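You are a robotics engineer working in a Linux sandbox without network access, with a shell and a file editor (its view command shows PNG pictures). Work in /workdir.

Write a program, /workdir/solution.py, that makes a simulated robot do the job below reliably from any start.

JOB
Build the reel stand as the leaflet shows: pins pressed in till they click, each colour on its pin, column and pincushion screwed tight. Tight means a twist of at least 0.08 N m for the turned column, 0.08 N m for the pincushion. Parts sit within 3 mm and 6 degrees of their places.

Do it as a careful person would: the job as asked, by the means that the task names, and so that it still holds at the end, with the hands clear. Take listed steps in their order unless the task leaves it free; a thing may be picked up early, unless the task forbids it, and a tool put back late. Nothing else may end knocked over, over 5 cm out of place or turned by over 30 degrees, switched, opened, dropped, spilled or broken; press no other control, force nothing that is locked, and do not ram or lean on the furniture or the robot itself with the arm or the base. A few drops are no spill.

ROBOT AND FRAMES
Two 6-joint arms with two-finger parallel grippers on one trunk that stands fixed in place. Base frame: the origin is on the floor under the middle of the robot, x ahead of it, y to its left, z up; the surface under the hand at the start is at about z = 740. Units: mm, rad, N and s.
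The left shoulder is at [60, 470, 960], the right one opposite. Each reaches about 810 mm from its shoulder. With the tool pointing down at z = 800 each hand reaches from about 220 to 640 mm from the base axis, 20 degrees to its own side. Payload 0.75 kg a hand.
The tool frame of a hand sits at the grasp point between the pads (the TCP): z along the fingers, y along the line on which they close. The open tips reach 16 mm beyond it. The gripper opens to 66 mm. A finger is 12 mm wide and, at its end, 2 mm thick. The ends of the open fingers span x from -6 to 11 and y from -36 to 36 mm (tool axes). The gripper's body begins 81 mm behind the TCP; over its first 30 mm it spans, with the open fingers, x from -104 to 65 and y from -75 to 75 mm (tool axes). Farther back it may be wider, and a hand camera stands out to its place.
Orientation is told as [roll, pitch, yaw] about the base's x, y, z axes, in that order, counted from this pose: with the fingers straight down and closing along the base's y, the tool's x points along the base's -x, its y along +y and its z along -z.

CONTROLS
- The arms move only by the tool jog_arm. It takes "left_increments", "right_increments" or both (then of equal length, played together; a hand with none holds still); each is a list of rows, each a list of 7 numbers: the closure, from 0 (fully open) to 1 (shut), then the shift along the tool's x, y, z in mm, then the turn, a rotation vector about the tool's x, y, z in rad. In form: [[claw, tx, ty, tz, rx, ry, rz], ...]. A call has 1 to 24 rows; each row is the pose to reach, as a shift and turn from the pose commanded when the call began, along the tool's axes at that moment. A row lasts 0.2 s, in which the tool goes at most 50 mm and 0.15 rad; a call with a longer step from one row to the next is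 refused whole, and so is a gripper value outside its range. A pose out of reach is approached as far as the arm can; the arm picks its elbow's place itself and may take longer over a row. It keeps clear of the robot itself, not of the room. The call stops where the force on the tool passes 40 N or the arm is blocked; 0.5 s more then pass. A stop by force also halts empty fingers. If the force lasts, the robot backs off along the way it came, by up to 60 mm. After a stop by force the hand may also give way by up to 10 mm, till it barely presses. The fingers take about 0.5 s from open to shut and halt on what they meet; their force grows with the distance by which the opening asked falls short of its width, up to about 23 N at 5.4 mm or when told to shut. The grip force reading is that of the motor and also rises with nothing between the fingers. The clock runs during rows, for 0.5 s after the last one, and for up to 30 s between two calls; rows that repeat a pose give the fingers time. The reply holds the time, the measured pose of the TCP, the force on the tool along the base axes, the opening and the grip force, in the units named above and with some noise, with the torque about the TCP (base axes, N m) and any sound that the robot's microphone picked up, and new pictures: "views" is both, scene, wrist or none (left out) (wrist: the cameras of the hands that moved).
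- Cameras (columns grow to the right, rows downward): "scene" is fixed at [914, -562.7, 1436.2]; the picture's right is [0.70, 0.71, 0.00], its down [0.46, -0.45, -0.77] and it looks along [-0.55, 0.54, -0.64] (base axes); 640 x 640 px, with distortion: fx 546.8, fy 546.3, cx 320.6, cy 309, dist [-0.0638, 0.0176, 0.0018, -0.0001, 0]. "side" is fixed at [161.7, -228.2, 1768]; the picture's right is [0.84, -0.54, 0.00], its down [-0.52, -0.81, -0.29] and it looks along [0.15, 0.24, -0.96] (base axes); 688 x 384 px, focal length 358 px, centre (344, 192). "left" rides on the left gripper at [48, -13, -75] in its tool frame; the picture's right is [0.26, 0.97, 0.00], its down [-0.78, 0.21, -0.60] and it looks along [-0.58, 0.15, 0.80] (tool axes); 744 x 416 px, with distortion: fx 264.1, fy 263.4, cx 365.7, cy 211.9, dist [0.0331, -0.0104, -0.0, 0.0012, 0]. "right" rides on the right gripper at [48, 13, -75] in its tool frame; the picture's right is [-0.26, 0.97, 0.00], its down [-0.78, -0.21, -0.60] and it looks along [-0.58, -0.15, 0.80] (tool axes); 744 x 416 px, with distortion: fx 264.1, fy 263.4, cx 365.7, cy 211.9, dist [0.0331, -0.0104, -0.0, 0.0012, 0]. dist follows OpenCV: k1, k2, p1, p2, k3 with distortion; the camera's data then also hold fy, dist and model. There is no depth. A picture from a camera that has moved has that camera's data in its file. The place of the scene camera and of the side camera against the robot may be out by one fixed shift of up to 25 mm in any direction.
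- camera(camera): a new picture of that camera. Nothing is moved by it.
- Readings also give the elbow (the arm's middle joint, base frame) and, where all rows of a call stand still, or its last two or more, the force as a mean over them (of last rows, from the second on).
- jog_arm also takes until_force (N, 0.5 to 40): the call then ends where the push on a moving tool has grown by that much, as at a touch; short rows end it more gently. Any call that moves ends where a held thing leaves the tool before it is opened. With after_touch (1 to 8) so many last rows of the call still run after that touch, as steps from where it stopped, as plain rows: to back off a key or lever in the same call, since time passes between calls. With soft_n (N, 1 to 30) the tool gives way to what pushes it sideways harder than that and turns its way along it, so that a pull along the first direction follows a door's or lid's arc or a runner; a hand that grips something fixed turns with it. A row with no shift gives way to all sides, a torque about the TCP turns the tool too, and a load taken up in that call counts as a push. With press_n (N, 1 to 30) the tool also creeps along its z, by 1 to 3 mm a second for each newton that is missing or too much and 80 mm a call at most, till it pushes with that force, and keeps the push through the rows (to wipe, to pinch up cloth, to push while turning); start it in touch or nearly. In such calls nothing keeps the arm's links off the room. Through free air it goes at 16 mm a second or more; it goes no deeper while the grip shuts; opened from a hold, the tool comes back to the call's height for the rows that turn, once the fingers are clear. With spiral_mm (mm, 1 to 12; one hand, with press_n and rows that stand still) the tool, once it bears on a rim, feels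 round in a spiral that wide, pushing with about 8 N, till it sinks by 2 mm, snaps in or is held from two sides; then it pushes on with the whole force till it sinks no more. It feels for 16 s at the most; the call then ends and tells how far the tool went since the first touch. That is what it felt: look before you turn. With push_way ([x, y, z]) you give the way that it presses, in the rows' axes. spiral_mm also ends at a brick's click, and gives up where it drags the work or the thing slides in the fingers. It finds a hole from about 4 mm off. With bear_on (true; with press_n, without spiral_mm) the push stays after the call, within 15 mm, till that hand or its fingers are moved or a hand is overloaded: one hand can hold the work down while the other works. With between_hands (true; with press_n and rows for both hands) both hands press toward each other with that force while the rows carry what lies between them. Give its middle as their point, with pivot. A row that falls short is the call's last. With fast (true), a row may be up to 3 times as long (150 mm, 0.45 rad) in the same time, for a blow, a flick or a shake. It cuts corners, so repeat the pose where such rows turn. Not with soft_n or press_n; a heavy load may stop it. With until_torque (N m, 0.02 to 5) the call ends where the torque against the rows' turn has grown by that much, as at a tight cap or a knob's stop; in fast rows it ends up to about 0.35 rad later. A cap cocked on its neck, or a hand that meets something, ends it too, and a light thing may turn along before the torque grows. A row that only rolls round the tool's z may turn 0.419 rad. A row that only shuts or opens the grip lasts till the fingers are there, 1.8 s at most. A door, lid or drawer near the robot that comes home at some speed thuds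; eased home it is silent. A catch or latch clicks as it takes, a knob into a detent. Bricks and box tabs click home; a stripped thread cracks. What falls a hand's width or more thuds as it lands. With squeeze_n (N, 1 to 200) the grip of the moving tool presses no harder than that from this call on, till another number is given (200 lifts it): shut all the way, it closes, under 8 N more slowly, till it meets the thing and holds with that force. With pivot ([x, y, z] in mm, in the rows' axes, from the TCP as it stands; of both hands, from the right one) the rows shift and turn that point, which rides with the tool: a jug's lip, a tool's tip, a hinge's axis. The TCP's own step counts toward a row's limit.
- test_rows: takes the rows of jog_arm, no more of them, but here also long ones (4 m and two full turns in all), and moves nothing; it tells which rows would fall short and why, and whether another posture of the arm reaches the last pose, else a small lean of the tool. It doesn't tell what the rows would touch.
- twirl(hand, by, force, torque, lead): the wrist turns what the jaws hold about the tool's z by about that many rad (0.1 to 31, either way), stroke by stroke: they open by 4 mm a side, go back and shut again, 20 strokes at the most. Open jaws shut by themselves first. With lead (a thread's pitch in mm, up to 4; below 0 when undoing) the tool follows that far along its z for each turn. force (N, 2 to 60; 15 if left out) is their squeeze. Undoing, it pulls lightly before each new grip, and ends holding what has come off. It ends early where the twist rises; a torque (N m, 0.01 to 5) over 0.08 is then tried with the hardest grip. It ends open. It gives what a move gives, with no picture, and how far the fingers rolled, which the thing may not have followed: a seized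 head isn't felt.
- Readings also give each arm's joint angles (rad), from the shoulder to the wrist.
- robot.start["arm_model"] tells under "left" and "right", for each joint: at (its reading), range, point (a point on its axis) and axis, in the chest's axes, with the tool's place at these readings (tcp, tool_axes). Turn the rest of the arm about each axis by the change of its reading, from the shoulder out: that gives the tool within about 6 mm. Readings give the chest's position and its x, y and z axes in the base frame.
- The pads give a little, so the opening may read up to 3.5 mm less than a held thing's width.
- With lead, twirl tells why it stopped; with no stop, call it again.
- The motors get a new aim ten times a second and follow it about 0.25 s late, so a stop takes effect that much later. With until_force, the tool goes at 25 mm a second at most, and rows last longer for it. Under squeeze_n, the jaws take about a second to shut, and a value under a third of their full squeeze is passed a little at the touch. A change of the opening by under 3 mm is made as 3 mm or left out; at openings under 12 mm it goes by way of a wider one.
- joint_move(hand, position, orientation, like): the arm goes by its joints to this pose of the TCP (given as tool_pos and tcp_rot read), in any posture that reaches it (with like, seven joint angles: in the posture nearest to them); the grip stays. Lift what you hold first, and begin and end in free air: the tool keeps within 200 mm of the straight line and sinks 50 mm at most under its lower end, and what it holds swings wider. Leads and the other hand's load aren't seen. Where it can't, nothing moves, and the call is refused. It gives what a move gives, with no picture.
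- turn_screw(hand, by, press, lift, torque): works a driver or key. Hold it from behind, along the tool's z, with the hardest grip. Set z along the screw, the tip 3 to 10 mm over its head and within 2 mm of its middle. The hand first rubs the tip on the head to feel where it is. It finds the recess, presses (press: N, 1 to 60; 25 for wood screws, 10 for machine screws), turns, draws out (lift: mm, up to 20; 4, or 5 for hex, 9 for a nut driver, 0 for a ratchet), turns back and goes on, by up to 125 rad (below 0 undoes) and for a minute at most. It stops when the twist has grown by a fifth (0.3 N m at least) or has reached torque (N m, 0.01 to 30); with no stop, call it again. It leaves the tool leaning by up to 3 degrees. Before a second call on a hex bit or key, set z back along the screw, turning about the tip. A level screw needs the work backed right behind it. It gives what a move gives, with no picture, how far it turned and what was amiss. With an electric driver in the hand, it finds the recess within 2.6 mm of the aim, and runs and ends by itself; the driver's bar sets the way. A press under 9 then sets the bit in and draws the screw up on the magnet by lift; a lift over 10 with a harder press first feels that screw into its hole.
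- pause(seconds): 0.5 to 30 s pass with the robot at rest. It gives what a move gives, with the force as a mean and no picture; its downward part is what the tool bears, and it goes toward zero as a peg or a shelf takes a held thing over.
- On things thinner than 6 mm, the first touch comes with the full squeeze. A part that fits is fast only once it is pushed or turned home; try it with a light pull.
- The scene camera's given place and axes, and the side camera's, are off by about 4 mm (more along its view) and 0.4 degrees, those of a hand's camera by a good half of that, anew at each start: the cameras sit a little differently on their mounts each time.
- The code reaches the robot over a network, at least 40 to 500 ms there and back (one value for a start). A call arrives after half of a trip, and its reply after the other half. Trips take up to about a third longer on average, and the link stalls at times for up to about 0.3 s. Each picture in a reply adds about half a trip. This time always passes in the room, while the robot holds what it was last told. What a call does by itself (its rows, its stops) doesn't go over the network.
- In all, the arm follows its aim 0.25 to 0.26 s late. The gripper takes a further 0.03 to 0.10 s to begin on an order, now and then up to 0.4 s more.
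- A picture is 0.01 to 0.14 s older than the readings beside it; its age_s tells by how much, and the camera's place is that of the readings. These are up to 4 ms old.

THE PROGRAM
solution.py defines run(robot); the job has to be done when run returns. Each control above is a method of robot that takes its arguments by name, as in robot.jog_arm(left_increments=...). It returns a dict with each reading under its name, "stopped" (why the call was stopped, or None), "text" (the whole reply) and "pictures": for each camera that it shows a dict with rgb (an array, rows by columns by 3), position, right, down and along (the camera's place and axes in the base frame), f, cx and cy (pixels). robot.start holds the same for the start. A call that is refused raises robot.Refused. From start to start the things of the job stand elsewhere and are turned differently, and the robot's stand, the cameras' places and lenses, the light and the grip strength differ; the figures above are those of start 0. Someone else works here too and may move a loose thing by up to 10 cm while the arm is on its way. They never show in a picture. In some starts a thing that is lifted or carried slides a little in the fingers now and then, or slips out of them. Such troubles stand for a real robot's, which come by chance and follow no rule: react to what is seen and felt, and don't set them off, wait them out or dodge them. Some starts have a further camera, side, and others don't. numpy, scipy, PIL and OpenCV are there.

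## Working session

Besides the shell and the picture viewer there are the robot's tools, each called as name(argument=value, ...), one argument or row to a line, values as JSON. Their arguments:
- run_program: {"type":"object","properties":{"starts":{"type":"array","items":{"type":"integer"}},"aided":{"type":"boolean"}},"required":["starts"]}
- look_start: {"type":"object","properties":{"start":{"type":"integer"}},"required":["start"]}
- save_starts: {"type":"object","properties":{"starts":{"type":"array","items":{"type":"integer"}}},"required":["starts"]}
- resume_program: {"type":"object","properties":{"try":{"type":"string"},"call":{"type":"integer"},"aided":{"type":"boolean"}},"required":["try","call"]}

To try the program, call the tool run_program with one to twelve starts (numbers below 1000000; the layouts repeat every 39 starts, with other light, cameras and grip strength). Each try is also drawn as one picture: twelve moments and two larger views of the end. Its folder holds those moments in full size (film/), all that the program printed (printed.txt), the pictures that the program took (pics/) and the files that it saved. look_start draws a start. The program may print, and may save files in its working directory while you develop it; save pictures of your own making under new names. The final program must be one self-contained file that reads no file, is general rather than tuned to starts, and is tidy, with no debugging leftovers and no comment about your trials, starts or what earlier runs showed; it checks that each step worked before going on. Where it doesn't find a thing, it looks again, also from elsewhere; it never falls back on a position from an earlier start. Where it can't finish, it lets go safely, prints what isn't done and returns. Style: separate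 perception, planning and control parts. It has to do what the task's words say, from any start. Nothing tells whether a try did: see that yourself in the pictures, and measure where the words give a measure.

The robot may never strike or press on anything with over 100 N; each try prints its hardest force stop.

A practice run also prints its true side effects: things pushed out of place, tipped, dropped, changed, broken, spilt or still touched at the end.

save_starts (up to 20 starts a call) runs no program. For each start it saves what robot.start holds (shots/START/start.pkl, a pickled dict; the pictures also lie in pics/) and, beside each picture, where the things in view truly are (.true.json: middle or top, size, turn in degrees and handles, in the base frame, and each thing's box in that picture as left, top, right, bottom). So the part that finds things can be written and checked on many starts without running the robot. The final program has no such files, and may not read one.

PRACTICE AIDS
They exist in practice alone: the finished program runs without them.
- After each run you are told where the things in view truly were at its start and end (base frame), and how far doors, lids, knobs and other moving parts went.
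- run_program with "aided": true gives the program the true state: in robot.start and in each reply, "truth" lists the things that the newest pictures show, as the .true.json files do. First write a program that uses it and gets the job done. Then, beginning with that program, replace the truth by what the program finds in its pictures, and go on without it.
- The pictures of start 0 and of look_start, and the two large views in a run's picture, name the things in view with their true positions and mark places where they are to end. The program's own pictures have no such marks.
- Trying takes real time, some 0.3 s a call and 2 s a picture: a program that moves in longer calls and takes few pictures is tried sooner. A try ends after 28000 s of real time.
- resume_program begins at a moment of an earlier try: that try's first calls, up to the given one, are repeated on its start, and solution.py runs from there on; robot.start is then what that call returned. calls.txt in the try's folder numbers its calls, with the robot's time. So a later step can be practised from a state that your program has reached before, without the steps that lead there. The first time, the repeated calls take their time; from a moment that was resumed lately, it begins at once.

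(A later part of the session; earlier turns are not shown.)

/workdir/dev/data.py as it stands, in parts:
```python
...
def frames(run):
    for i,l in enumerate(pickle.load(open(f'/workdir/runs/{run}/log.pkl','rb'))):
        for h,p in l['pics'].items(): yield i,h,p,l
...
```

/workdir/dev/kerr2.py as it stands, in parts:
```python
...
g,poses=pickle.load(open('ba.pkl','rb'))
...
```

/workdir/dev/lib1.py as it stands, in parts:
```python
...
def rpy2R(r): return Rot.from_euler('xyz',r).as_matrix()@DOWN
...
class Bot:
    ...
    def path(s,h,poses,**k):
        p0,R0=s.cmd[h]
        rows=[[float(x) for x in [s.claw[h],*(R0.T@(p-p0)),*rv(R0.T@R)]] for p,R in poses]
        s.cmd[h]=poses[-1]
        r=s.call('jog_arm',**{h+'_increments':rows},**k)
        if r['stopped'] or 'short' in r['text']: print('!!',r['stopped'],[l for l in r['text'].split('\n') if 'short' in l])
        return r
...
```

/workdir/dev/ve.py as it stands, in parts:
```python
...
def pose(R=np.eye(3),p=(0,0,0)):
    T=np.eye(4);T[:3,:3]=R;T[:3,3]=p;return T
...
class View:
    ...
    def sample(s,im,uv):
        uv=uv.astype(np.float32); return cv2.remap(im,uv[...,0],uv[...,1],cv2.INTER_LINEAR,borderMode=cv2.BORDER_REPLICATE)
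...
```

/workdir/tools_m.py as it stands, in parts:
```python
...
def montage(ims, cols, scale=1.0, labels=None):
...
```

```bash
cd /workdir/dev; cat lib1.py; cat ve.py
```

```text
import time, pickle, os, sys
import numpy as np
from scipy.spatial.transform import Rotation as Rot
DOWN=np.diag([-1.,1.,-1.])
def Rx(a): c,s=np.cos(a),np.sin(a); return np.array([[1,0,0],[0,c,-s],[0,s,c]])
def Ry(a): c,s=np.cos(a),np.sin(a); return np.array([[c,0,s],[0,1,0],[-s,0,c]])
def Rz(a): c,s=np.cos(a),np.sin(a); return np.array([[c,-s,0],[s,c,0],[0,0,1]])
def rpy2R(r): return Rot.from_euler('xyz',r).as_matrix()@DOWN
def R2rpy(R): return Rot.from_matrix(R@DOWN).as_euler('xyz')
def rv(R): return Rot.from_matrix(R).as_rotvec()
def toolR(az,tilt,roll=0): return Rz(az)@Ry(-tilt)@DOWN@Rz(roll)
CT=np.array([[0,0,1.],[0,1,0],[-1,0,0]])
L1=np.hypot(300,59.55);A1=np.arctan2(59.55,300);L2=300.;L3=199.7
SG={'left':-1,'right':1}
def SH(h): return np.array([60,-470.*SG[h],960])
def fk(h,q):
    s=SG[h];R1=Rz(s*q[0]);R2=R1@Ry(q[1]);e=SH(h)+R2@[59.55,0,300];R3=R2@Ry(q[2]-np.pi/2);w=e+R3@[L2,0,0]
    R=R3@Rx(s*q[3])@Ry(q[4])@Rx(s*q[5])@CT
    return w+L3*R[:,2],R
def ik(h,p,R):
    s=SG[h];w=p-L3*R[:,2]-SH(h);d=np.linalg.norm(w)
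    c=(d*d-L1*L1-L2*L2)/(2*L1*L2)
    if abs(c)>1: return None
    th=np.arccos(c);psi=np.arctan2(w[1],w[0])
    a=np.arctan2(np.hypot(w[0],w[1]),w[2])-np.arctan2(L2*np.sin(th),L1+L2*np.cos(th))
    q2=a-A1;q3=th+A1
    M=(Rz(psi)@Ry(q2+q3-np.pi/2)).T@R@CT.T
    q5=np.arccos(np.clip(M[0,0],-1,1));q4=np.arctan2(M[1,0],-M[2,0]);q6=np.arctan2(M[0,1],M[0,2])
    return np.array([s*psi,q2,q3,s*q4,q5,s*q6])
def okq(q): return q is not None and q[2]>0.4 and q[1]<1.18 and 0.4<q[4]<2.1 and abs(q[3])<1.7 and abs(q[5])<2.9
class Bot:
    def __init__(s,robot):
        s.r=robot; s.last=robot.start; s.claw={'left':0.,'right':0.}; s.log=[]; s.cmd={}
    def pose(s,h): return np.array(s.last[h+'_tool_pos']),rpy2R(s.last[h+'_tcp_rot'])
    def call(s,name,**k):
        t=time.time()
        r=getattr(s.r,name)(**k)
        if 'left_tool_pos' in r: s.last=r
        s.log.append(dict(name=name,args=k,r={a:b for a,b in r.items() if a!='pictures'},pics=r.get('pictures',{}),dt=time.time()-t,cmd=dict(s.cmd)))
        return r
    def sync(s,h,p,R):
        s.cmd[h]=(np.array(p,float),R)
        return s.call('joint_move',hand=h,position=[float(x) for x in p],orientation=[float(x) for x in R2rpy(R)])
    def path(s,h,poses,**k):
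        p0,R0=s.cmd[h]
        rows=[[float(x) for x in [s.claw[h],*(R0.T@(p-p0)),*rv(R0.T@R)]] for p,R in poses]
        s.cmd[h]=poses[-1]
        r=s.call('jog_arm',**{h+'_increments':rows},**k)
        if r['stopped'] or 'short' in r['text']: print('!!',r['stopped'],[l for l in r['text'].split('\n') if 'short' in l])
        return r
    def goq(s,h,q,hold=1,step=35,**k):
        q0=ik(h,*s.cmd[h]); 
        for n in range(1,24):
            P=[fk(h,q0+(q-q0)*i/n) for i in range(n+1)]
            if all(np.linalg.norm(a[0]-b[0])<step and np.linalg.norm(rv(a[1].T@b[1]))<0.13 for a,b in zip(P,P[1:])): break
        return s.path(h,P[1:]+[P[-1]]*hold,**k)
    def go(s,h,p,R,**k): return s.goq(h,ik(h,np.array(p,float),R),**k)
    def pic(s,h): return s.call('camera',camera=h)
    def save(s): pickle.dump(s.log,open('log.pkl','wb'))
import numpy as np, cv2
from scipy.spatial import ConvexHull
from scipy.spatial.transform import Rotation
def rot(v): return cv2.Rodrigues(np.asarray(v,float))[0]
def rvec(R): return Rotation.from_matrix(R).as_rotvec()
def unit(v): return v/np.maximum(np.linalg.norm(v,axis=-1,keepdims=True),1e-12)
def pose(R=np.eye(3),p=(0,0,0)):
    T=np.eye(4);T[:3,:3]=R;T[:3,3]=p;return T
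def inv(T): return pose(T[:3,:3].T,-T[:3,:3].T@T[:3,3])
def carry(T,P): return np.asarray(P,float)@T[:3,:3].T+T[:3,3]
def nudge(T,d): return pose(rot(d[3:])@T[:3,:3],T[:3,3]+d[:3])

COL=dict(mat=(100,120,150),table=(165,130,92),wall=(170,170,175),oak=(155,100,65),walnut=(98,62,45),beech=(170,135,95),
 brass=(150,115,35),plate=(175,135,45),dark=(25,15,12),black=(24,23,24),steel=(175,175,180),mirror=(135,140,155),velvet=(112,35,55),
 red=(175,45,50),yellow=(190,155,50),green=(85,140,75),blue=(70,110,175),pink=(195,90,130),purple=(115,70,150),orange=(205,115,50))

class Lathe:
    def __init__(s,profile,at=(0,0)):
        s.rz=np.array([p[:2] for p in profile],float)
        s.colours=np.array([COL[p[2]] for p in profile[:-1]],float)
        s.at=np.array([*at,0.])
        lo,hi=s.rz[:,1].min(),s.rz[:,1].max()
        s.centre=s.at+[0,0,(lo+hi)/2]; s.radius=np.hypot(s.rz[:,0],s.rz[:,1]-(lo+hi)/2).max()
        s.step=np.diff(s.rz,axis=0); s.normal=unit(s.step[:,::-1]*[1,-1])
    def cast(s,o,d):
        o=o-s.at; r0,z0=s.rz[:-1].T; dr,dz=s.step.T; flat=np.abs(dz)<1e-6
        k=dr/np.where(flat,1,dz); m=r0+k*(o[2]-z0); dzr=d[:,2:]
        a=(d[:,:2]**2).sum(1)[:,None]-(k*dzr)**2; b=(d[:,:2]@o[:2])[:,None]-m*k*dzr; c=o[:2]@o[:2]-m*m
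        with np.errstate(invalid='ignore',divide='ignore'):
            t=(-b-np.sign(dz)*np.sqrt(b*b-a*c))/a
            t=np.where(flat,(z0-o[2])/dzr,t)
            r=np.hypot(o[0]+t*d[:,:1],o[1]+t*d[:,1:2])
            u=np.where(flat,(r-r0)/dr,(o[2]+t*dzr-z0)/dz)
            t=np.where((u>=0)&(u<=1)&(t>0),t,np.inf)
        j=t.argmin(1); t=t[np.arange(len(d)),j]
        radial=unit(o[:2]+np.minimum(t,1e6)[:,None]*d[:,:2])
        return t,np.c_[radial*s.normal[j,:1],s.normal[j,1]],s.colours[j]
    def edges(s,o,pitch):
        pitch*=max(np.linalg.norm(o-s.centre),40); o=o-s.at; P=[];D=[]
        for r,z in s.rz:
            if r>0:
                n=int(np.clip(2*np.pi*r/pitch,10,90)); a=(np.arange(n)+.5)*2*np.pi/n
                P.append(np.c_[r*np.cos(a),r*np.sin(a),np.full(n,z)]); D.append(np.c_[-np.sin(a),np.cos(a),np.zeros(n)])
        far=np.hypot(o[0],o[1])+1e-9
        for (r,z),(dr,dz),(nr,nz) in zip(s.rz,s.step,s.normal):
            n=int(np.hypot(dr,dz)/pitch+.5)
            if nr<.1 or n==0: continue
            c=(r-(o[2]-z)*nz/nr)/far
            if abs(c)<1:
                u=(np.arange(n)+.5)/n
                for a in np.arctan2(o[1],o[0])+np.arccos(c)*np.array([1,-1]):
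                    P.append(np.c_[np.outer(r+u*dr,[np.cos(a),np.sin(a)]),z+u*dz]); D.append(np.tile([dr*np.cos(a),dr*np.sin(a),dz],(n,1)))
        return np.vstack(P)+s.at,unit(np.vstack(D))

class Hull:
    def __init__(s,corners,colour):
        s.corners=np.array(corners,float); h=ConvexHull(s.corners); s.colour=np.array(COL[colour],float)
        s.planes=np.unique(h.equations.round(6),axis=0)
        s.centre=(s.corners.min(0)+s.corners.max(0))/2; s.radius=np.linalg.norm(s.corners-s.centre,axis=1).max()
        s.lines=[s.corners[np.delete(h.simplices[i],k)] for i in range(len(h.simplices)) for k,j in enumerate(h.neighbors[i])
                 if j>i and h.equations[i,:3]@h.equations[j,:3]<.999]
    def cast(s,o,d):
        rate=d@s.planes[:,:3].T
        with np.errstate(invalid='ignore',divide='ignore'):
            t=-(s.planes[:,:3]@o+s.planes[:,3])/rate
        enter=np.where(rate<0,t,-np.inf); j=enter.argmax(1); t_in=enter.max(1)
        t=np.where((t_in>0)&(t_in<np.where(rate>=0,t,np.inf).min(1)),t_in,np.inf)
        return t,s.planes[j,:3],np.tile(s.colour,(len(d),1))
    def edges(s,o,pitch):
        P=[];D=[]
        for a,b in s.lines:
            L=np.linalg.norm(b-a); e=(b-a)/L; foot=(o-a)@e; gap=max(np.linalg.norm(o-a-foot*e),40)
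            lo,hi=np.arctan(-foot/gap),np.arctan((L-foot)/gap); n=int((hi-lo)/pitch+.5)
            u=foot+gap*np.tan(lo+(hi-lo)*(np.arange(n)+.5)/max(n,1))
            P.append(a+u[:,None]*e); D.append(np.tile(e,(n,1)))
        return np.vstack(P),np.vstack(D)
def box(x,y,z,colour): return Hull([(a,b,c) for a in x for b in y for c in z],colour)

class Body:
    def __init__(s,name,solids,T,in_hand=False):
        s.name=name;s.solids=solids;s.T=T;s.in_hand=in_hand

class View:
    def __init__(s,pic):
        s.f=pic['f']; s.c=np.array([pic['cx'],pic['cy']]); rgb=pic['rgb']; s.size=np.array(rgb.shape[1::-1])
        K=np.array([[s.f,0,s.c[0]],[0,pic.get('fy',s.f),s.c[1]],[0,0,1]]); K2=K.copy(); K2[1,1]=s.f
        mx,my=cv2.initUndistortRectifyMap(K,np.array(pic.get('dist',np.zeros(5)),float),None,K2,tuple(s.size),cv2.CV_32FC1)
        s.rgb=cv2.remap(rgb.astype(np.float32),mx,my,cv2.INTER_CUBIC,borderMode=cv2.BORDER_REPLICATE)
        s.valid=(mx>1)&(my>1)&(mx<s.size[0]-2)&(my<s.size[1]-2)
        s.T=pose(Rotation.from_matrix(np.c_[pic['right'],pic['down'],pic['along']]).as_matrix(),pic['position'])
    def pixels(s,C): return C[...,:2]/C[...,2:]*s.f+s.c
    def project(s,P): return s.pixels(carry(inv(s.T),P))
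    def rays(s,uv): return unit(np.concatenate([(uv-s.c)/s.f,np.ones(uv.shape[:-1]+(1,))],-1))
    def placed(s,b): return s.T@b.T if b.in_hand else b.T
    def sample(s,im,uv):
        uv=uv.astype(np.float32); return cv2.remap(im,uv[...,0],uv[...,1],cv2.INTER_LINEAR,borderMode=cv2.BORDER_REPLICATE)
    def cast(s,bodies,uv):
        shape=uv.shape[:-1]; d=s.rays(uv.reshape(-1,2))@s.T[:3,:3].T; o=s.T[:3,3]
        depth=np.full(len(d),np.inf); who=np.full(len(d),-1); colour=np.tile(np.array(COL['wall'],float),(len(d),1))
        for i,b in enumerate(bodies):
            T=s.placed(b); R=T[:3,:3]; ob=(o-T[:3,3])@R
            for so in b.solids:
                v=R@(so.centre-ob); k=np.flatnonzero(d@v>np.sqrt(v@v-so.radius**2)) if v@v>so.radius**2 else np.arange(len(d))
                if len(k):
                    t,n,c=so.cast(ob,d[k]@R); m=t<depth[k]; k=k[m]
                    depth[k]=t[m]; who[k]=i; colour[k]=c[m]*(.62+.38*np.clip(n[m]@R[2],-.3,1))[:,None]
        return depth.reshape(shape),who.reshape(shape),colour.reshape(shape+(3,))

MIX=np.array([[.25,.35,.2],[1.,-1.,0],[.5,.5,-1.]]).T
STEP=.5; HALF=10
def profile_kernel(sigma):
    at=(np.arange(2*HALF)-HALF+.5)*STEP; mid=(at[1:]+at[:-1])/2
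    K=np.exp(-.5*((mid[:,None]-mid)/sigma)**2)*STEP/(sigma*np.sqrt(2*np.pi))
    return at,mid,K
class Edges:
    def __init__(s,view,bodies,wanted,pitch=5,sigma=1.3):
        o=view.T[:3,3]; P=[];D=[];W=[];S=[]
        for i,b in enumerate(bodies):
            if not wanted(b): continue
            T=view.placed(b); C=inv(view.T)@T
            for j,so in enumerate(b.solids):
                if getattr(so,'plain',False): continue
                c=carry(C,so.centre)
                if c[2]+so.radius<10 or (np.abs(c[:2])-so.radius*1.8>(c[2]*view.size/2/view.f)*1.1).any(): continue
                p,d=so.edges((o-T[:3,3])@T[:3,:3],pitch/view.f)
                P.append(carry(C,p));D.append(d@C[:3,:3].T);W.append(np.full(len(p),i));S.append(np.full(len(p),j))
        P,D,W,S=np.vstack(P),np.vstack(D),np.concatenate(W),np.concatenate(S)
        k=P[:,2]>15; P,D,W,S=P[k],D[k],W[k],S[k]; uv=view.pixels(P)
        k=((uv>6)&(uv<view.size-7)).all(1); P,D,W,S,uv=P[k],D[k],W[k],S[k],uv[k]
        t=unit(D[:,:2]*P[:,2:]-P[:,:2]*D[:,2:]); n=t[:,::-1]*[1,-1]
        depth,who,col=view.cast(bodies,uv[:,None]+n[:,None]*np.array([-.2,.2])[:,None])
        far=np.linalg.norm(P,axis=1)
        k=(np.abs(depth.min(1)-far)<.012*far+1)&(np.linalg.norm((col[:,0]-col[:,1])@MIX,axis=1)>12)&view.valid[uv[:,1].astype(int),uv[:,0].astype(int)]
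        s.P,s.who,s.solid,s.uv,s.n=P[k],W[k],S[k],uv[k],n[k]
        at,mid,K=profile_kernel(sigma)
        depth,who,col=view.cast(bodies,s.uv[:,None]+s.n[:,None]*at[:,None])
        s.near=who
        s.expect=np.einsum('ij,njc->nic',K,np.diff(col@MIX,axis=1)); s.window=np.exp(-.5*(mid/2.2)**2)
    def keep(s,k):
        for a in ('P','who','solid','uv','n','expect','near'): setattr(s,a,getattr(s,a)[k])
    def search(s,view,im,reach):
        m=int(reach/STEP); at=(np.arange(2*(HALF+m))-HALF-m+.5)*STEP; t=s.n[:,::-1]*[-1,1]
        line=s.uv[:,None]+s.n[:,None]*at[:,None]
        seen=np.diff(sum(view.sample(im,line+k*t[:,None]) for k in (-1.3,0,1.3))/3,axis=1)
        win=np.lib.stride_tricks.sliding_window_view(seen,2*HALF-1,axis=1)
        we=(s.expect*s.window[:,None]).astype(np.float32)
        cross=np.einsum('ndci,nic->nd',win,we); ee=(we*s.expect).sum((1,2))[:,None]
        oo=np.lib.stride_tricks.sliding_window_view((seen**2).sum(2),2*HALF-1,axis=1)@s.window
        s.score=cross/np.sqrt(ee*(oo+.02*ee+3)+1e-9)*np.minimum(1,(6*ee/np.maximum(oo,1e-6))**.25); s.shifts=np.arange(-m,m+1)*STEP
        s.strength=np.sqrt(ee[:,0])
        sc=s.score; a,b,c=sc[:,:-2],sc[:,1:-1],sc[:,2:]
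        peak=(b>a)&(b>=c)&(b>.45)
        s.peak_at=s.shifts[1:-1]+STEP*np.where(peak,.5*(a-c)/np.minimum(a-2*b+c,-1e-6),0); s.peak=np.where(peak,(b-.45)/.55,0)
    def match(s,d,width):
        g=s.peak*np.exp(-.5*((s.peak_at-d[:,None])/width)**2); j=g.argmax(1); i=np.arange(len(j))
        return s.peak_at[i,j],g[i,j]

def twist_jac(view,E,origin):
    P=E.P; g=np.c_[E.n,-(E.n*P[:,:2]).sum(1)/P[:,2]]*view.f/P[:,2:]; g=g@view.T[:3,:3].T
    return np.c_[g,np.cross(carry(view.T,P)-origin,g)]
def diff(T,T0): return np.r_[T[:3,3]-T0[:3,3],rvec(T[:3,:3]@T0[:3,:3].T)]

def fit(view,bodies,cam_cov,free={},wanted=lambda b:True,reaches=(12,5,2.5),mask=None):
    """free: {body: covariance of its twist (world axes, about its origin)}"""
    im=cv2.GaussianBlur(view.rgb,(0,0),.7)@MIX.astype(np.float32)
    keys=list(free); n=6*(1+len(keys)); info=np.zeros((n,n)); x=np.zeros(n)
    for i,c in enumerate([cam_cov]+[free[k] for k in keys]): info[6*i:6*i+6,6*i:6*i+6]=np.linalg.inv(c)
    for reach in reaches:
        E=Edges(view,bodies,wanted)
        if mask is not None: E.keep(~mask[E.uv[:,1].astype(int),E.uv[:,0].astype(int)])
        E.search(view,im,reach)
        J=np.zeros((len(E.P),n)); fixed=~np.array([b.in_hand for b in bodies])[E.who]
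        J[fixed,:6]=-twist_jac(view,E,view.T[:3,3])[fixed]
        for i,b in enumerate(keys):
            k=E.who==bodies.index(b); J[k,6*i+6:6*i+12]=twist_jac(view,E,view.placed(b)[:3,3])[k]
        dx=np.zeros(n); trust=np.clip(E.strength/8,.15,1)
        for width in np.geomspace(reach,max(.9,reach/5),8):
            at,w=E.match(J@dx,width); w=w*trust/max(1,width/1.5)**2
            H=J.T@(J*w[:,None])+info; dx=np.linalg.solve(H,J.T@(w*at)-info@x)
        x+=dx
        for i,b in enumerate(keys):
            T=nudge(view.placed(b),dx[6*i+6:6*i+12]); b.T=inv(view.T)@T if b.in_hand else T
        view.T=nudge(view.T,dx[:6])
    at,E.good=E.match(J@dx,1.2); E.res=at-J@dx; E.cov=np.linalg.inv(H); E.x=x;E.w=w
    return E

def coarse(view,bodies,wanted,mask=None,span=.13):
    E=Edges(view,bodies,wanted,pitch=7)
    if mask is not None: E.keep(~mask[E.uv[:,1].astype(int),E.uv[:,0].astype(int)])
    im=cv2.GaussianBlur(view.rgb,(0,0),2.5)@MIX.astype(np.float32)
    e=unit(E.expect.sum(1)); k=np.linalg.norm(E.expect.sum(1),axis=1)>15
    P,n,e=E.P[k],E.n[k],e[k]
    g=np.arange(-span,span+1e-6,.013); best=(-1,None)
    for roll in (-.05,-.025,0,.025,.05):
        W=np.array([(a,b,roll) for a in g for b in g]); R=Rotation.from_rotvec(W).as_matrix()
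        uv=view.pixels(np.einsum('kij,nj->kni',R,P))
        o=view.sample(im,uv+3*n)-view.sample(im,uv-3*n)
        sc=(np.maximum((o*e).sum(2),0)**2/((o*o).sum(2)+60)*((uv>0)&(uv<view.size)).all(2)).mean(1)
        if sc.max()>best[0]: best=(sc.max(),R[sc.argmax()])
    view.T=view.T@pose(best[1].T)
    return best[0]

def draw(view,E,s=2,gain=1.5):
    im=cv2.resize(np.clip(view.rgb[...,::-1]*gain,0,255).astype(np.uint8),None,fx=s,fy=s,interpolation=cv2.INTER_CUBIC)
    good=getattr(E,'good',np.ones(len(E.uv)))
    for (u,v),g in zip(E.uv,good):
        cv2.circle(im,(int(((u+.5)*s-.5)*16),int(((v+.5)*s-.5)*16)),20,(0,255,0) if g>.3 else (0,0,255),-1,cv2.LINE_AA,4)
    return im
```

```bash
cd /workdir/dev; cat geo.py data.py t2.py kerr.py kerr2.py; cat ../solution.py | tail -70; python -c "
import pickle;g,p=pickle.load(open('ba.pkl','rb'));print({k:round(float(v),2) for k,v in g.items()})"
```

```text
from ve import *
G=dict(ft=14.,fch=2.,bx=45.,br=13.,bh=22.,bc=1.5,hr=3.3,sr=2.5,sh=28.,px0=-64.,px1=-50.,py=22.,kh=6.,kw=5.,kl=16.,kg=.7,
 or_=10.,oh=10.,oi=3.5,pc=1.5,pt=1.8,
 Lr=17.,Lh=42.,Lf=2.5,Lt=15.5,Ll=14.8,Li=4.8,Lb=3.6, Sr=11.5,Sh=28.,Sf=2.,St=10.2,Sl=9.8,Si=4.,Sb=3.,
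 tr=51.,tt=8.,tc=1.,ur=10.,uh=38.,ub=3.,tp=36.,tpr=2.,tph=28.,gr=5.5,gh=22.,gc=1.,tyaw=0.,
 h0=9.,h1=8.2,h2=6.3,hz1=2.,hz2=19.,h3=4.,
 e0=11.,ez0=12.,e1=24.,ez1=21.,e2=22.,e3=21.5,ez3=27.,e4=17.5,ez4=33.5,e5=10.,ez5=38.,ez6=40.,c6=10.5,cz7=8.,
 c0=13.,cz0=5.,c1=10.,cz1=14.,c2=12.,cz2=22.,c3=12.,cz3=60.,c4=9.5,cz4=68.,c5=13.,cz5=74.,cz6=77.,crr=2.5)
def foot(g):
    h=70;c=g['fch'];t=g['ft']
    S=[Hull([(a*r,b*r,z) for a in (-1,1) for b in (-1,1) for r,z in ((h,0),(h,t-c),(h-c,t))],'oak'),
       box((g['px0'],g['px1']),(-g['py'],g['py']),(t-1,t+.05),'plate'),
       Lathe([(g['sr'],t,'brass'),(g['sr'],g['sh']-.7,'brass'),(g['sr']-.7,g['sh'],'brass'),(0,g['sh'],'')])]
    for a in (-1,1):
        for b in (-1,1):
            S.append(Lathe([(g['br'],t,'walnut'),(g['br'],g['bh']-g['bc'],'walnut'),(g['br']-g['bc'],g['bh'],'walnut'),(g['hr'],g['bh'],'dark'),(g['hr'],t+.5,'dark'),(0,t+.5,'')],(a*g['bx'],b*g['bx'])))
    return S
def board(g):
    S=[box((-205,115),(-380,380),(-6,0),'mat'),box((-250,520),(-900,900),(-40,-6),'table')]
    S[1].plain=True
    i=70+g['kg'];o=i+g['kw'];l=i-g['kl']
    for a in (-1,1):
        for b in (-1,1):
            S+=[box((a*i,a*o),(b*l,b*o),(0,g['kh']),'beech'),box((a*l,a*i),(b*i,b*o),(0,g['kh']),'beech')]
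    for k in range(4):
        S.append(Lathe([(g['or_'],0,'beech'),(g['or_'],g['oh'],'beech'),(g['oi'],g['oh'],'dark'),(g['oi'],.1,'dark'),(0,.1,'')],(50,150+55*k)))
    return S
def pin(g): return [Lathe([(0,0,'brass'),(g['pt'],0,'brass'),(3,g['pc'],'brass'),(3,57-g['pc'],'brass'),(g['pt'],57,'brass'),(0,57,'')])]
def reel(g,k,c):
    r,h,f,t,l,i,b=[g[k+x] for x in 'rhftlib']
    return [Lathe([(b,0,'beech'),(i,0,c),(l,0,'beech'),(r,0,'beech'),(r,f,'beech'),(t,f,c),(t,h-f,'beech'),(r,h-f,'beech'),(r,h,'beech'),(l,h,c),(i,h,'beech'),(b,h,'dark'),(b,0,'')])]
def tier(g):
    S=[Lathe([(0,0,'oak'),(g['tr'],0,'oak'),(g['tr'],g['tt']-g['tc'],'oak'),(g['tr']-g['tc'],g['tt'],'oak'),(g['ur'],g['tt'],'oak'),(g['ur'],g['uh'],'oak'),(g['ub'],g['uh'],'dark'),(g['ub'],1,'dark'),(0,1,'')])]
    for k in range(4):
        a=np.radians(45+90*k+g['tyaw']);at=g['tp']*np.array([np.cos(a),np.sin(a)])
        S.append(Lathe([(g['gr'],g['tt'],'beech'),(g['gr'],g['gh']-g['gc'],'beech'),(g['gr']-g['gc'],g['gh'],'beech'),(0,g['gh'],'')],at) if k==0 else
                 Lathe([(g['tpr'],g['tt'],'brass'),(g['tpr'],g['tph']-1,'brass'),(g['tpr']-1,g['tph'],'brass'),(0,g['tph'],'')],at))
    return S
def thimble(g): return [Lathe([(7,0,'steel'),(g['h0'],0,'steel'),(g['h0'],g['hz1'],'steel'),(g['h1'],g['hz1'],'mirror'),(g['h2'],g['hz2'],'steel'),(g['h3'],22,'steel'),(0,22,'')])]
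def cushion(g): return [Lathe([(0,0,'walnut'),(g['e0'],0,'walnut'),(g['e0'],g['ez0'],'walnut'),(g['e1'],g['ez0'],'walnut'),(g['e1'],g['ez1'],'walnut'),(g['e2'],g['ez1'],'velvet'),(g['e3'],g['ez3'],'velvet'),(g['e4'],g['ez4'],'velvet'),(g['e5'],g['ez5'],'velvet'),(0,g['ez6'],'')])]
def column(g): return [Lathe([(0,0,'walnut'),(g['c0'],0,'walnut')]+[(g[f'c{k}'],g[f'cz{k}'],'walnut') for k in range(6)]+[(g['c5'],g['cz6'],'walnut'),(g['crr'],g['cz6'],'brass'),(g['crr'],122,'brass'),(g['crr']-1,123,'brass'),(0,123,'')])]
import sys,pickle,glob,json,os; sys.path.insert(0,'/workdir/dev')
from geo import *
import lib1
def truth(s):
    th={}
    for f in glob.glob(f'/workdir/shots/{s%39}/pics/*.true.json'):
        for t in json.load(open(f))['things']: th[(t['name'],tuple(t['centre']))]=t
    return list(th.values())
def centre(s):
    t=[t for t in truth(s) if 'board' in t['name']][0]['centre']; return np.array([t[0]+45,t[1],746.])
def frames(run):
    for i,l in enumerate(pickle.load(open(f'/workdir/runs/{run}/log.pkl','rb'))):
        for h,p in l['pics'].items(): yield i,h,p,l
def dark_mask(v):
    b=cv2.GaussianBlur(v.rgb,(0,0),1.5); m=np.percentile(b.max(2),70)
    d=((b.max(2)<.3*m)&(b[...,0]<b[...,2]*1.35+3)).astype(np.uint8)
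    d=cv2.morphologyEx(d,cv2.MORPH_OPEN,np.ones((5,5),np.uint8))
    n,lab,st,_=cv2.connectedComponentsWithStats(d)
    d=np.isin(lab,[i for i in range(1,n) if st[i,4]>3000]).astype(np.uint8)
    return cv2.dilate(d,np.ones((13,13),np.uint8))>0
def fixed(g,C):
    B=[Body('board',board(g),pose(p=C)),Body('foot',foot(g),pose(p=C)),Body('column',column(g),pose(p=C+[55,-140,0]))]
    B+=[Body('pin',pin(g),pose(p=C+[50,150+55*k,0])) for k in range(4)]
    return B
from ba import *
sys.path.insert(0,'/workdir'); from tools_m import montage
g,poses=pickle.load(open('ba.pkl','rb'))
# best close views of each part
cand={}
for run,s in RUNS:
    C=centre(s)
    for i,h,p,l in frames(run):
        if (i,h) not in poses[run]: continue
        v=View(p);v.T=poses[run][i,h];B=fixed(g,C)+loose(g,s,None);m=dark_mask(v)
        sharp=cv2.Laplacian(cv2.GaussianBlur(v.rgb[...,1],(0,0),1),cv2.CV_32F).std()
        for b in B[2:]:
            c=carry(b.T,b.solids[0].centre);cc=carry(inv(v.T),c)
            if cc[2]<30: continue
            uv=v.pixels(cc);r=b.solids[0].radius/cc[2]*v.f
            if (uv>r*.8).all() and (uv<v.size-r*.8).all() and not m[int(uv[1]),int(uv[0])]:
                side=1-abs(unit(c-v.T[:3,3])[2])
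                cand.setdefault(b.name,[]).append((r*sharp*(side+.3),run,s,i,h,uv,r))
ims=[]
for n,k in (('column',3),('cushion',3),('thimble',2),('tier',2),('pin',1),('pink',1)):
    for sc,run,s,i,h,uv,r in sorted(cand[n],key=lambda x:-x[0])[:k]:
        p=[f[2] for f in frames(run) if f[:2]==(i,h)][0];v=View(p);v.T=poses[run][i,h];B=fixed(g,centre(s))+loose(g,s,None)
        free={b:np.diag(np.r_[.5,.5,.05,.002,.002,.02]**2) for b in B[3:]}
        E=fit(v,B,np.diag(np.r_[[15]*3,[.06]*3]**2),free,mask=dark_mask(v),reaches=(4,3))
        z=225/(r*1.1);im=draw(v,E,z,140/np.percentile(v.rgb,75));M=np.float32([[1,0,225-uv[0]*z],[0,1,225-uv[1]*z]]);ims.append(cv2.warpAffine(im,M,(450,450)))
cv2.imwrite('/workdir/v/a.png',montage(ims,4))
# mat texture
acc=0;W=0
X,Y=np.meshgrid(np.arange(-205,115,.5),np.arange(-380,380,.5),indexing='ij')
for run,s in RUNS[:1]+RUNS[4:]:
    C=centre(s)
    for i,h,p,l in frames(run):
        if (i,h) not in poses[run]: continue
        v=View(p);v.T=poses[run][i,h];cc=carry(inv(v.T),np.dstack([X,Y,0*X])+C);uv=v.pixels(cc)
        L=np.log(v.rgb.mean(2)+5);hp=np.clip(cv2.GaussianBlur(L,(0,0),.8)-cv2.GaussianBlur(L,(0,0),4),-.1,.1)
        b=cv2.GaussianBlur(v.rgb,(0,0),2);ok=cv2.erode(((b[...,2]>b[...,0]*1.1)&~dark_mask(v)).astype(np.float32),np.ones((13,13)))
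        w=v.sample(ok,uv)*(cc[...,2]>20)*((uv>3)&(uv<v.size-3)).all(2)/np.linalg.norm(cc,axis=2)**4
        acc=acc+w*v.sample(hp,uv);W=W+w
T=acc/(W+1e-12);np.save('mat.npy',T)
cv2.imwrite('/workdir/v/b.png',np.clip(128+T*3000,0,255).astype(np.uint8)[::-1,::-1])
from scipy.signal import find_peaks
for ax,c in((1,X[:,0]),(0,Y[0])):
    pr=T.mean(ax);k,_=find_peaks(pr,prominence=.004);print([(float(c[j]),int(pr[j]*1000)) for j in k])
from ba import *
g,poses=pickle.load(open('ba.pkl','rb'))
D={}
for run,s in RUNS[:4]:
    C=centre(s);prev=None
    for i,h,p,l in frames(run):
        v=View(p);m=dark_mask(v);B=fixed(g,C);T0=v.T.copy()
        if (i,h) in poses[run]: v.T=poses[run][i,h]
        else: v.T=prev@T0
        E=fit(v,B,np.diag(np.r_[[15]*3,[.06]*3]**2),mask=m,reaches=(10,4,3));prev=v.T@inv(T0)
        r=l['r'];Tt=pose(lib1.rpy2R(r[h+'_tcp_rot']),r[h+'_tool_pos']);M=inv(Tt)@T0
        D.setdefault(s,[]).append((T0,v.T,E.cov,M,l))
pickle.dump(D,open('kerr.pkl','wb'))
for s in (1,4):
  M=np.mean([x[3] for x in D[s]],0);print(M[:3])
  for T0,T,cov,_,l in D[s][:22]:
    a=T0@inv(M);b=T@inv(M);q=lib1.ik('right',a[:3,3],a[:3,:3]);q2=lib1.ik('right',b[:3,3],b[:3,:3]);d=diff(b,a)
    print(q.round(2),d[:3].round(1),np.degrees(d[3:]).round(1),((q2-q)*1000).round(0))
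from ba import *
g,poses=pickle.load(open('ba.pkl','rb'))
if not os.path.exists('kerr2.pkl'):
  D={}
  for run,s in RUNS:
    C=centre(s);prev=None;L=pickle.load(open(f'/workdir/runs/{run}/log.pkl','rb'))
    for i,h,p,l in frames(run):
        if (i,h) not in poses[run] and run[:3]=='007': continue
        v=View(p);m=dark_mask(v);B=fixed(g,C)+loose(g,s,None);T0=v.T.copy()
        if (i,h) in poses[run]: v.T=poses[run][i,h]
        else: v.T=prev@T0
        free={b:np.diag(np.r_[.4,.4,.05,.002,.002,.02 if b.name=='tier' else 1e-4]**2) for b in B[3:]}
        E=fit(v,B,np.diag(np.r_[[15]*3,[.06]*3]**2),free,mask=m,reaches=(6,3,3));prev=v.T@inv(T0)
        r=l['r'];Tt=pose(lib1.rpy2R(r[h+'_tcp_rot']),r[h+'_tool_pos']);M=inv(Tt)@T0
        qs=[np.array(x['r'][h+'_joint angles'])[[0,1,3,4,5,6]] for x in L[:i+1]]
        play=np.zeros(6)
        for a,b in zip(qs,qs[1:]): play=np.clip(play+(b-a)/.004,-1,1)
        if (E.good>.3).mean()>.6: D.setdefault((s,h),[]).append((T0,v.T,E.cov[:6,:6],M,play))
  pickle.dump(D,open('kerr2.pkl','wb'))
D=pickle.load(open('kerr2.pkl','rb'))
def FK(h,q): p,R=lib1.fk(h,q);return pose(R,p)
def grav(h,q):
    def U(q):
        s=lib1.SG[h];p,R=lib1.fk(h,q);w=p-200*R[:,2];e=lib1.SH(h)+lib1.Rz(s*q[0])@lib1.Ry(q[1])@[59.55,0,300]
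        return (.4*(e[2])+.4*(e[2]+w[2])+.2*w[2]+.7*(p-110*R[:,2]-10*R[:,0])[2])*9.81e-3
    return np.array([(U(q+1e-4*np.eye(6)[j])-U(q))/1e-4 for j in range(6)])
for name,use in (('off',(1,0,0,0,0)),('off+mount',(1,1,0,0,0)),('+base',(1,1,1,0,0)),('+grav',(1,1,1,1,0)),('+play',(1,1,1,1,1))):
  tot=[];
  for (s,h),F in D.items():
    M=np.mean([x[3] for x in F],0);M=pose(Rotation.from_matrix(M[:3,:3]).as_matrix(),M[:3,3])
    sig=np.r_[[.05]*6,np.array([3,3,3,.006,.006,.006])*use[1],np.array([2,2,2,1e-3,1e-3,1e-3])*use[2],np.array([0,.005,.005,.02,.02,0])*use[3],np.array([.003]*6)*use[4]]+1e-7
    Q=[];
    for T0,T,cov,_,play in F:
        a=T0@inv(M);q=lib1.ik(h,a[:3,3],a[:3,:3]);Q.append((q,grav(h,q),np.linalg.inv(np.linalg.cholesky(cov*2+np.diag([.1]*3+[.001]*3)**2))))
    def res(x):
        out=[]
        for (T0,T,cov,_,play),(q,gq,W) in zip(F,Q):
            P=FK(h,q+x[:6]+x[18:24]*gq+x[24:30]*play)@pose(rot(x[9:12]),x[6:9])@M;P=pose(rot(x[15:18]),x[12:15])@P
            d=diff(T,P);out.append((W@d,diff(T@inv(M),P@inv(M)),np.sqrt(np.trace(cov[:3,:3]))))
        return out
    from scipy.optimize import least_squares
    r=least_squares(lambda z:np.r_[np.concatenate([o[0] for o in res(z*sig)]),z],np.zeros(30),loss='soft_l1',max_nfev=12);x=r.x*sig
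    o=res(x);e=np.array([k[1] for k in o if k[2]<.6]);tot+=list(e)
    if name=='+play': print(s,h[0],len(F),(x[:6]*1e3).round(),x[6:9].round(1),(x[9:12]*1e3).round(),x[12:15].round(1),(x[19:23]*1e3).round(1),(x[24:]*1e3).round(1),(np.concatenate([k[0] for k in o])**2).mean().round(1))
  tot=np.array(tot);print(name,len(tot),tot[:,:3].std(0),np.degrees(tot[:,3:].std(0)))
    def sync(s,h,p,R):
        s.cmd[h]=(np.array(p,float),R)
        return s.call('joint_move',hand=h,position=[float(x) for x in p],orientation=[float(x) for x in R2rpy(R)])
    def path(s,h,poses,**k):
        p0,R0=s.cmd[h]
        rows=[[float(x) for x in [s.claw[h],*(R0.T@(p-p0)),*rv(R0.T@R)]] for p,R in poses]
        s.cmd[h]=poses[-1]
        r=s.call('jog_arm',**{h+'_increments':rows},**k)
        if r['stopped'] or 'short' in r['text']: print('!!',r['stopped'],[l for l in r['text'].split('\n') if 'short' in l])
        return r
    def goq(s,h,q,hold=1,step=35,**k):
        q0=ik(h,*s.cmd[h]); 
        for n in range(1,24):
            P=[fk(h,q0+(q-q0)*i/n) for i in range(n+1)]
            if all(np.linalg.norm(a[0]-b[0])<step and np.linalg.norm(rv(a[1].T@b[1]))<0.13 for a,b in zip(P,P[1:])): break
        return s.path(h,P[1:]+[P[-1]]*hold,**k)
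    def go(s,h,p,R,**k): return s.goq(h,ik(h,np.array(p,float),R),**k)
    def pic(s,h): return s.call('camera',camera=h)
    def save(s): pickle.dump(s.log,open('log.pkl','wb'))
def run(robot):
    b=Bot(robot); rng=np.random.default_rng(int(robot.start['left_tool_pos'][0]*10))
    T=robot.start['truth']
    col=np.array([t for t in T if t['name']=='turned column'][0]['centre'])
    C=np.array([col[0]-55,col[1]+140,0.])
    def safe(h,p,R):
        q=ik(h,p,R)
        if not okq(q): return None
        # keep the hand off the column and the table
        for pt in [(0,0,16),(0,36,16),(0,-36,16),(65,75,-81),(65,-75,-81),(65,0,-81),(0,60,-40),(0,-60,-40),(0,0,-40),(0,0,-81)]:
            w=p+R@pt
            if w[2]<808 or (np.hypot(*(w-col)[:2])<50 and w[2]<885): return None
        return q
    def visit(h,c,n,zr):
        for k in range(n):
            for tr in range(500):
                az=np.arctan2(c[1]-SH(h)[1],c[0]-60)+rng.uniform(-.8,.8)
                R=toolR(az,rng.uniform(0,.8))
                p=np.array([c[0],c[1],rng.uniform(*zr)])+Rz(az)@[rng.uniform(-30,10),rng.uniform(-10,10),0]
                q=safe(h,p,R)
                if q is not None: break
            else: return
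            if k==0:
                p0,R0=b.cmd[h]
                b.go(h,p0*[1,1,0]+[0,0,max(p0[2],900)]-R0[:,2]*25,R0)
                up=ik(h,p*[1,1,0]+[0,0,900]-R[:,2]*25,R)
                if up is not None: b.goq(h,up)
            b.goq(h,q,views='wrist',hold=2)
    try:
        b.sync('left',[380,200,1000],toolR(-0.7,0.3))
        b.sync('right',[380,-200,1000],toolR(0.7,0.3))
        for c in (0,0.3,0.6,0.85,1,0):
            for h in SG: b.claw[h]=c
            rows=[[c,0,0,0,0,0,0]]*3
            b.call('jog_arm',left_increments=rows,right_increments=rows,views='wrist')
        b.go('left',[300,400,1000],toolR(-0.3,0))
        h='right'
        for t in sorted(T,key=lambda t:t['centre'][1]):
            if t['centre'][1]<30 and t['name'] in ('upper tier','small reel','silver thimble','pincushion'):
                visit(h,t['centre'],3 if t['name']!='small reel' else 1,(825,850))
        visit(h,col-[45,45,0],3,(830,900))
        p0,R0=b.cmd[h]; b.go(h,p0*[1,1,0]+[0,0,930]-R0[:,2]*25,R0)
        b.go('right',[300,-400,1000],toolR(0.3,0))
        h='left'
        visit(h,C+[0,20,0],5,(830,900))
        visit(h,C+[50,200,0],3,(825,850))
        for t in sorted(T,key=lambda t:t['centre'][1]):
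            if t['name'] in ('large reel',) and t['centre'][1]>-30:
                visit(h,t['centre'],2,(825,850))
    finally:
        b.save()
{'ft': 15.37, 'fch': 1.21, 'bx': 45.12, 'br': 12.38, 'bh': 25.24, 'bc': 0.43, 'hr': 3.26, 'sr': 2.39, 'sh': 28.48, 'px0': -64.01, 'px1': -51.96, 'py': 22.28, 'kh': 5.78, 'kw': 6.63, 'kl': 14.3, 'kg': 1.32, 'or_': 9.88, 'oh': 12.12, 'oi': 3.39, 'pc': 3.14, 'pt': 1.47, 'Lr': 17.0, 'Lh': 42.0, 'Lf': 3.23, 'Lt': 15.74, 'Ll': 14.95, 'Li': 4.96, 'Lb': 3.49, 'Sr': 11.5, 'Sh': 28.0, 'Sf': 3.36, 'St': 10.18, 'Sl': 9.4, 'Si': 4.37, 'Sb': 3.0, 'tr': 51.9, 'tt': 4.74, 'tc': -0.05, 'ur': 11.13, 'uh': 37.62, 'ub': 3.31, 'tp': 36.91, 'tpr': 2.13, 'tph': 25.24, 'gr': 5.82, 'gh': 17.11, 'gc': 0.7, 'tyaw': -0.03, 'h0': 9.72, 'h1': 9.81, 'h2': 5.97, 'hz1': 3.2, 'hz2': 20.86, 'h3': 1.39, 'e0': 18.51, 'ez0': 12.0, 'e1': 23.69, 'ez1': 22.39, 'e2': 20.89, 'e3': 22.21, 'ez3': 27.05, 'e4': 18.24, 'ez4': 34.72, 'e5': 15.27, 'ez5': 36.59, 'ez6': 40.0, 'c6': 10.5, 'cz7': 8.0, 'c0': 13.71, 'cz0': 2.79, 'c1': 8.81, 'cz1': 19.79, 'c2': 12.16, 'cz2': 30.2, 'c3': 12.28, 'cz3': 57.89, 'c4': 9.14, 'cz4': 64.92, 'c5': 12.78, 'cz5': 71.68, 'cz6': 75.91, 'crr': 2.85}
```

View /workdir/start0/pics/000_scene.png

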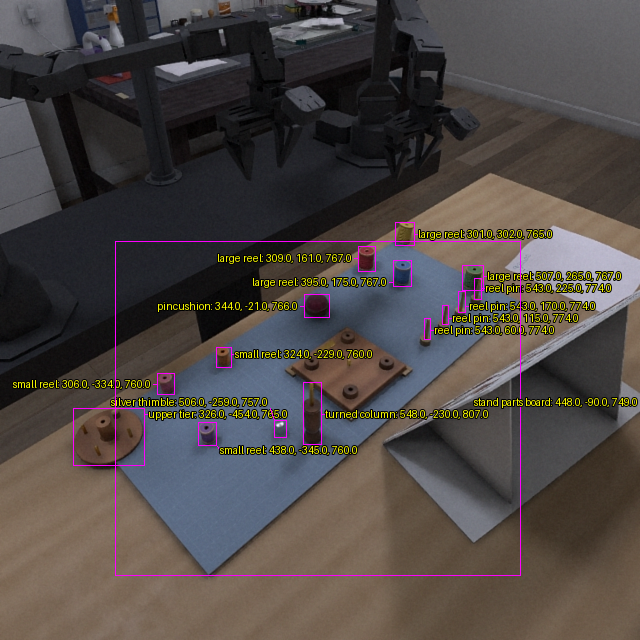

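View /workdir/start0/pics/000_right.png

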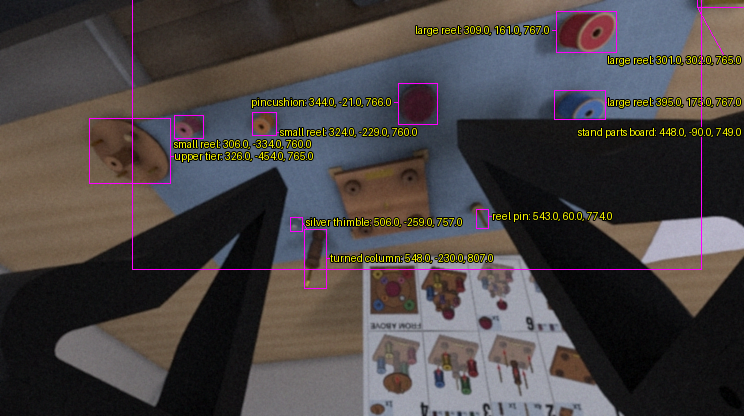

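```bash
cd /workdir/dev; cat > f1.py <<'E'
from data import *
sys.path.insert(0,'/workdir'); from tools_m import montage
ims=[]
for i,h,p,l in frames('007_start5'):
    if 2<=i<=6:
        v=View(p); print(i,h,l['r'][h+'_opening'],l['r'][h+'_grasp_force'])
        if i in (2,4,6): ims.append(np.clip((v.rgb[...,::-1]/255)**.5*330,0,255).astype(np.uint8))
cv2.imwrite('/workdir/v/a.png',montage(ims,2))
E
python f1.py
```

```text
2 right 65.9 0.1
2 left 65.9 0.1
3 right 46.1 0.0
3 left 46.1 0.0
4 right 26.0 0.1
4 left 26.0 0.2
5 right 9.9 0.0
5 left 9.9 0.2
6 right 0.0 25.8
6 left 0.0 26.5/workdir/dev/f1.py:7: RuntimeWarning: invalid value encountered in sqrt
  if i in (2,4,6): ims.append(np.clip((v.rgb[...,::-1]/255)**.5*330,0,255).astype(np.uint8))
/workdir/dev/f1.py:7: RuntimeWarning: invalid value encountered in cast
  if i in (2,4,6): ims.append(np.clip((v.rgb[...,::-1]/255)**.5*330,0,255).astype(np.uint8))
```

View /workdir/v/a.png

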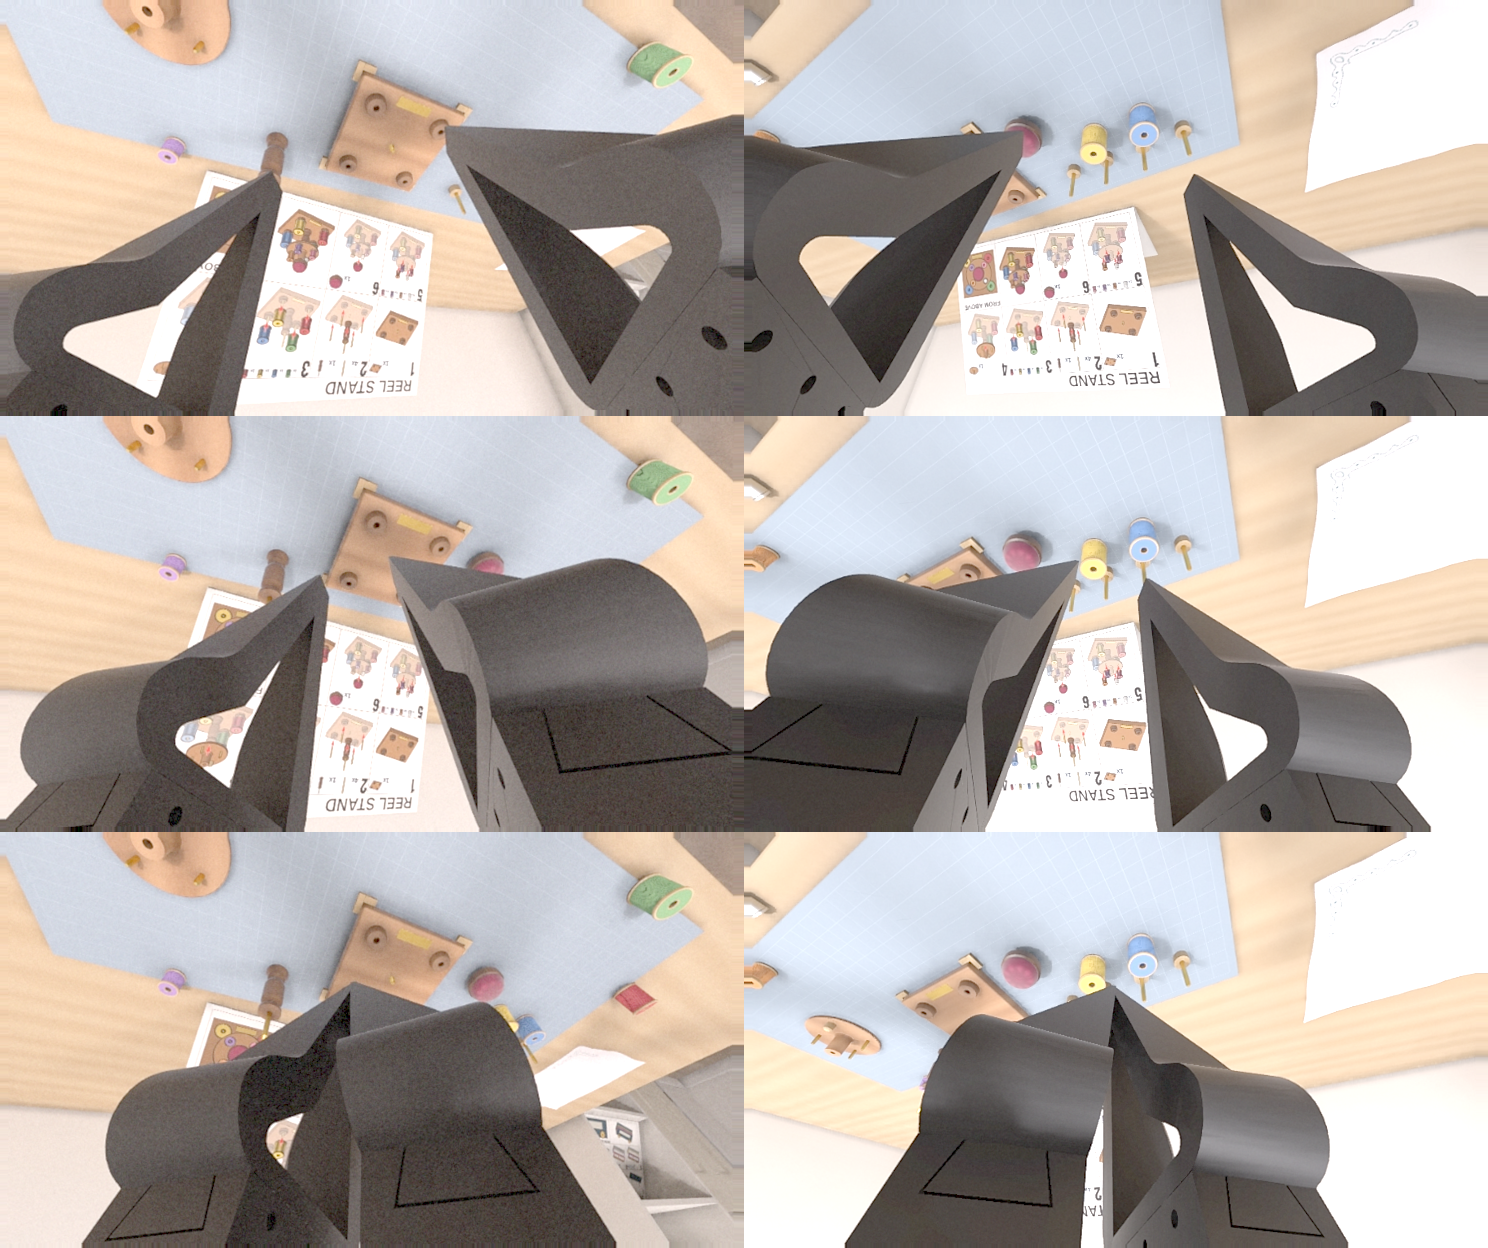

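```bash
cd /workdir/dev; cat > f2.py <<'E'
from data import *
sys.path.insert(0,'/workdir'); from tools_m import montage
acc={'left':0,'right':0};Ms={'left':[],'right':[]}
for s in range(39):
    st=pickle.load(open(f'/workdir/shots/{s}/start.pkl','rb'))
    for h in acc:
        v=View(st['pictures'][h]);Tt=pose(lib1.rpy2R(st[h+'_tcp_rot']),st[h+'_tool_pos']);M=inv(Tt)@v.T;Ms[h].append(M)
        U,V=np.meshgrid(np.arange(744.),np.arange(416.));uv=(np.dstack([U,V])-[372,208])/264*v.f+v.c
        b=v.sample(v.rgb,uv).max(2);acc[h]=acc[h]+(b<.35*np.percentile(b,75))/39
for h in acc:
    M=np.array(Ms[h]);print(h,M.mean(0)[:3].round(4),M.std(0)[:3].round(4))
cv2.imwrite('/workdir/v/a.png',np.vstack([cv2.resize((acc[h]*255).astype(np.uint8),None,fx=2,fy=2) for h in acc]))
E
python f2.py
```

```text
left [[ 2.55700e-01 -7.75800e-01 -5.76800e-01  4.77074e+01]
 [ 9.66800e-01  2.05000e-01  1.52700e-01 -1.26199e+01]
 [-2.00000e-04 -5.96700e-01  8.02500e-01 -7.53094e+01]] [[8.0000e-04 6.0000e-04 7.0000e-04 1.1257e+00]
 [2.0000e-04 8.0000e-04 9.0000e-04 1.0873e+00]
 [9.0000e-04 7.0000e-04 5.0000e-04 1.4550e-01]]
right [[-2.56400e-01 -7.75800e-01 -5.76600e-01  4.77171e+01]
 [ 9.66600e-01 -2.05900e-01 -1.52800e-01  1.26347e+01]
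 [-1.00000e-04 -5.96500e-01  8.02600e-01 -7.51121e+01]] [[9.000e-04 6.000e-04 7.000e-04 2.474e-01]
 [2.000e-04 8.000e-04 1.100e-03 2.604e-01]
 [1.000e-03 7.000e-04 5.000e-04 1.536e-01]]
```

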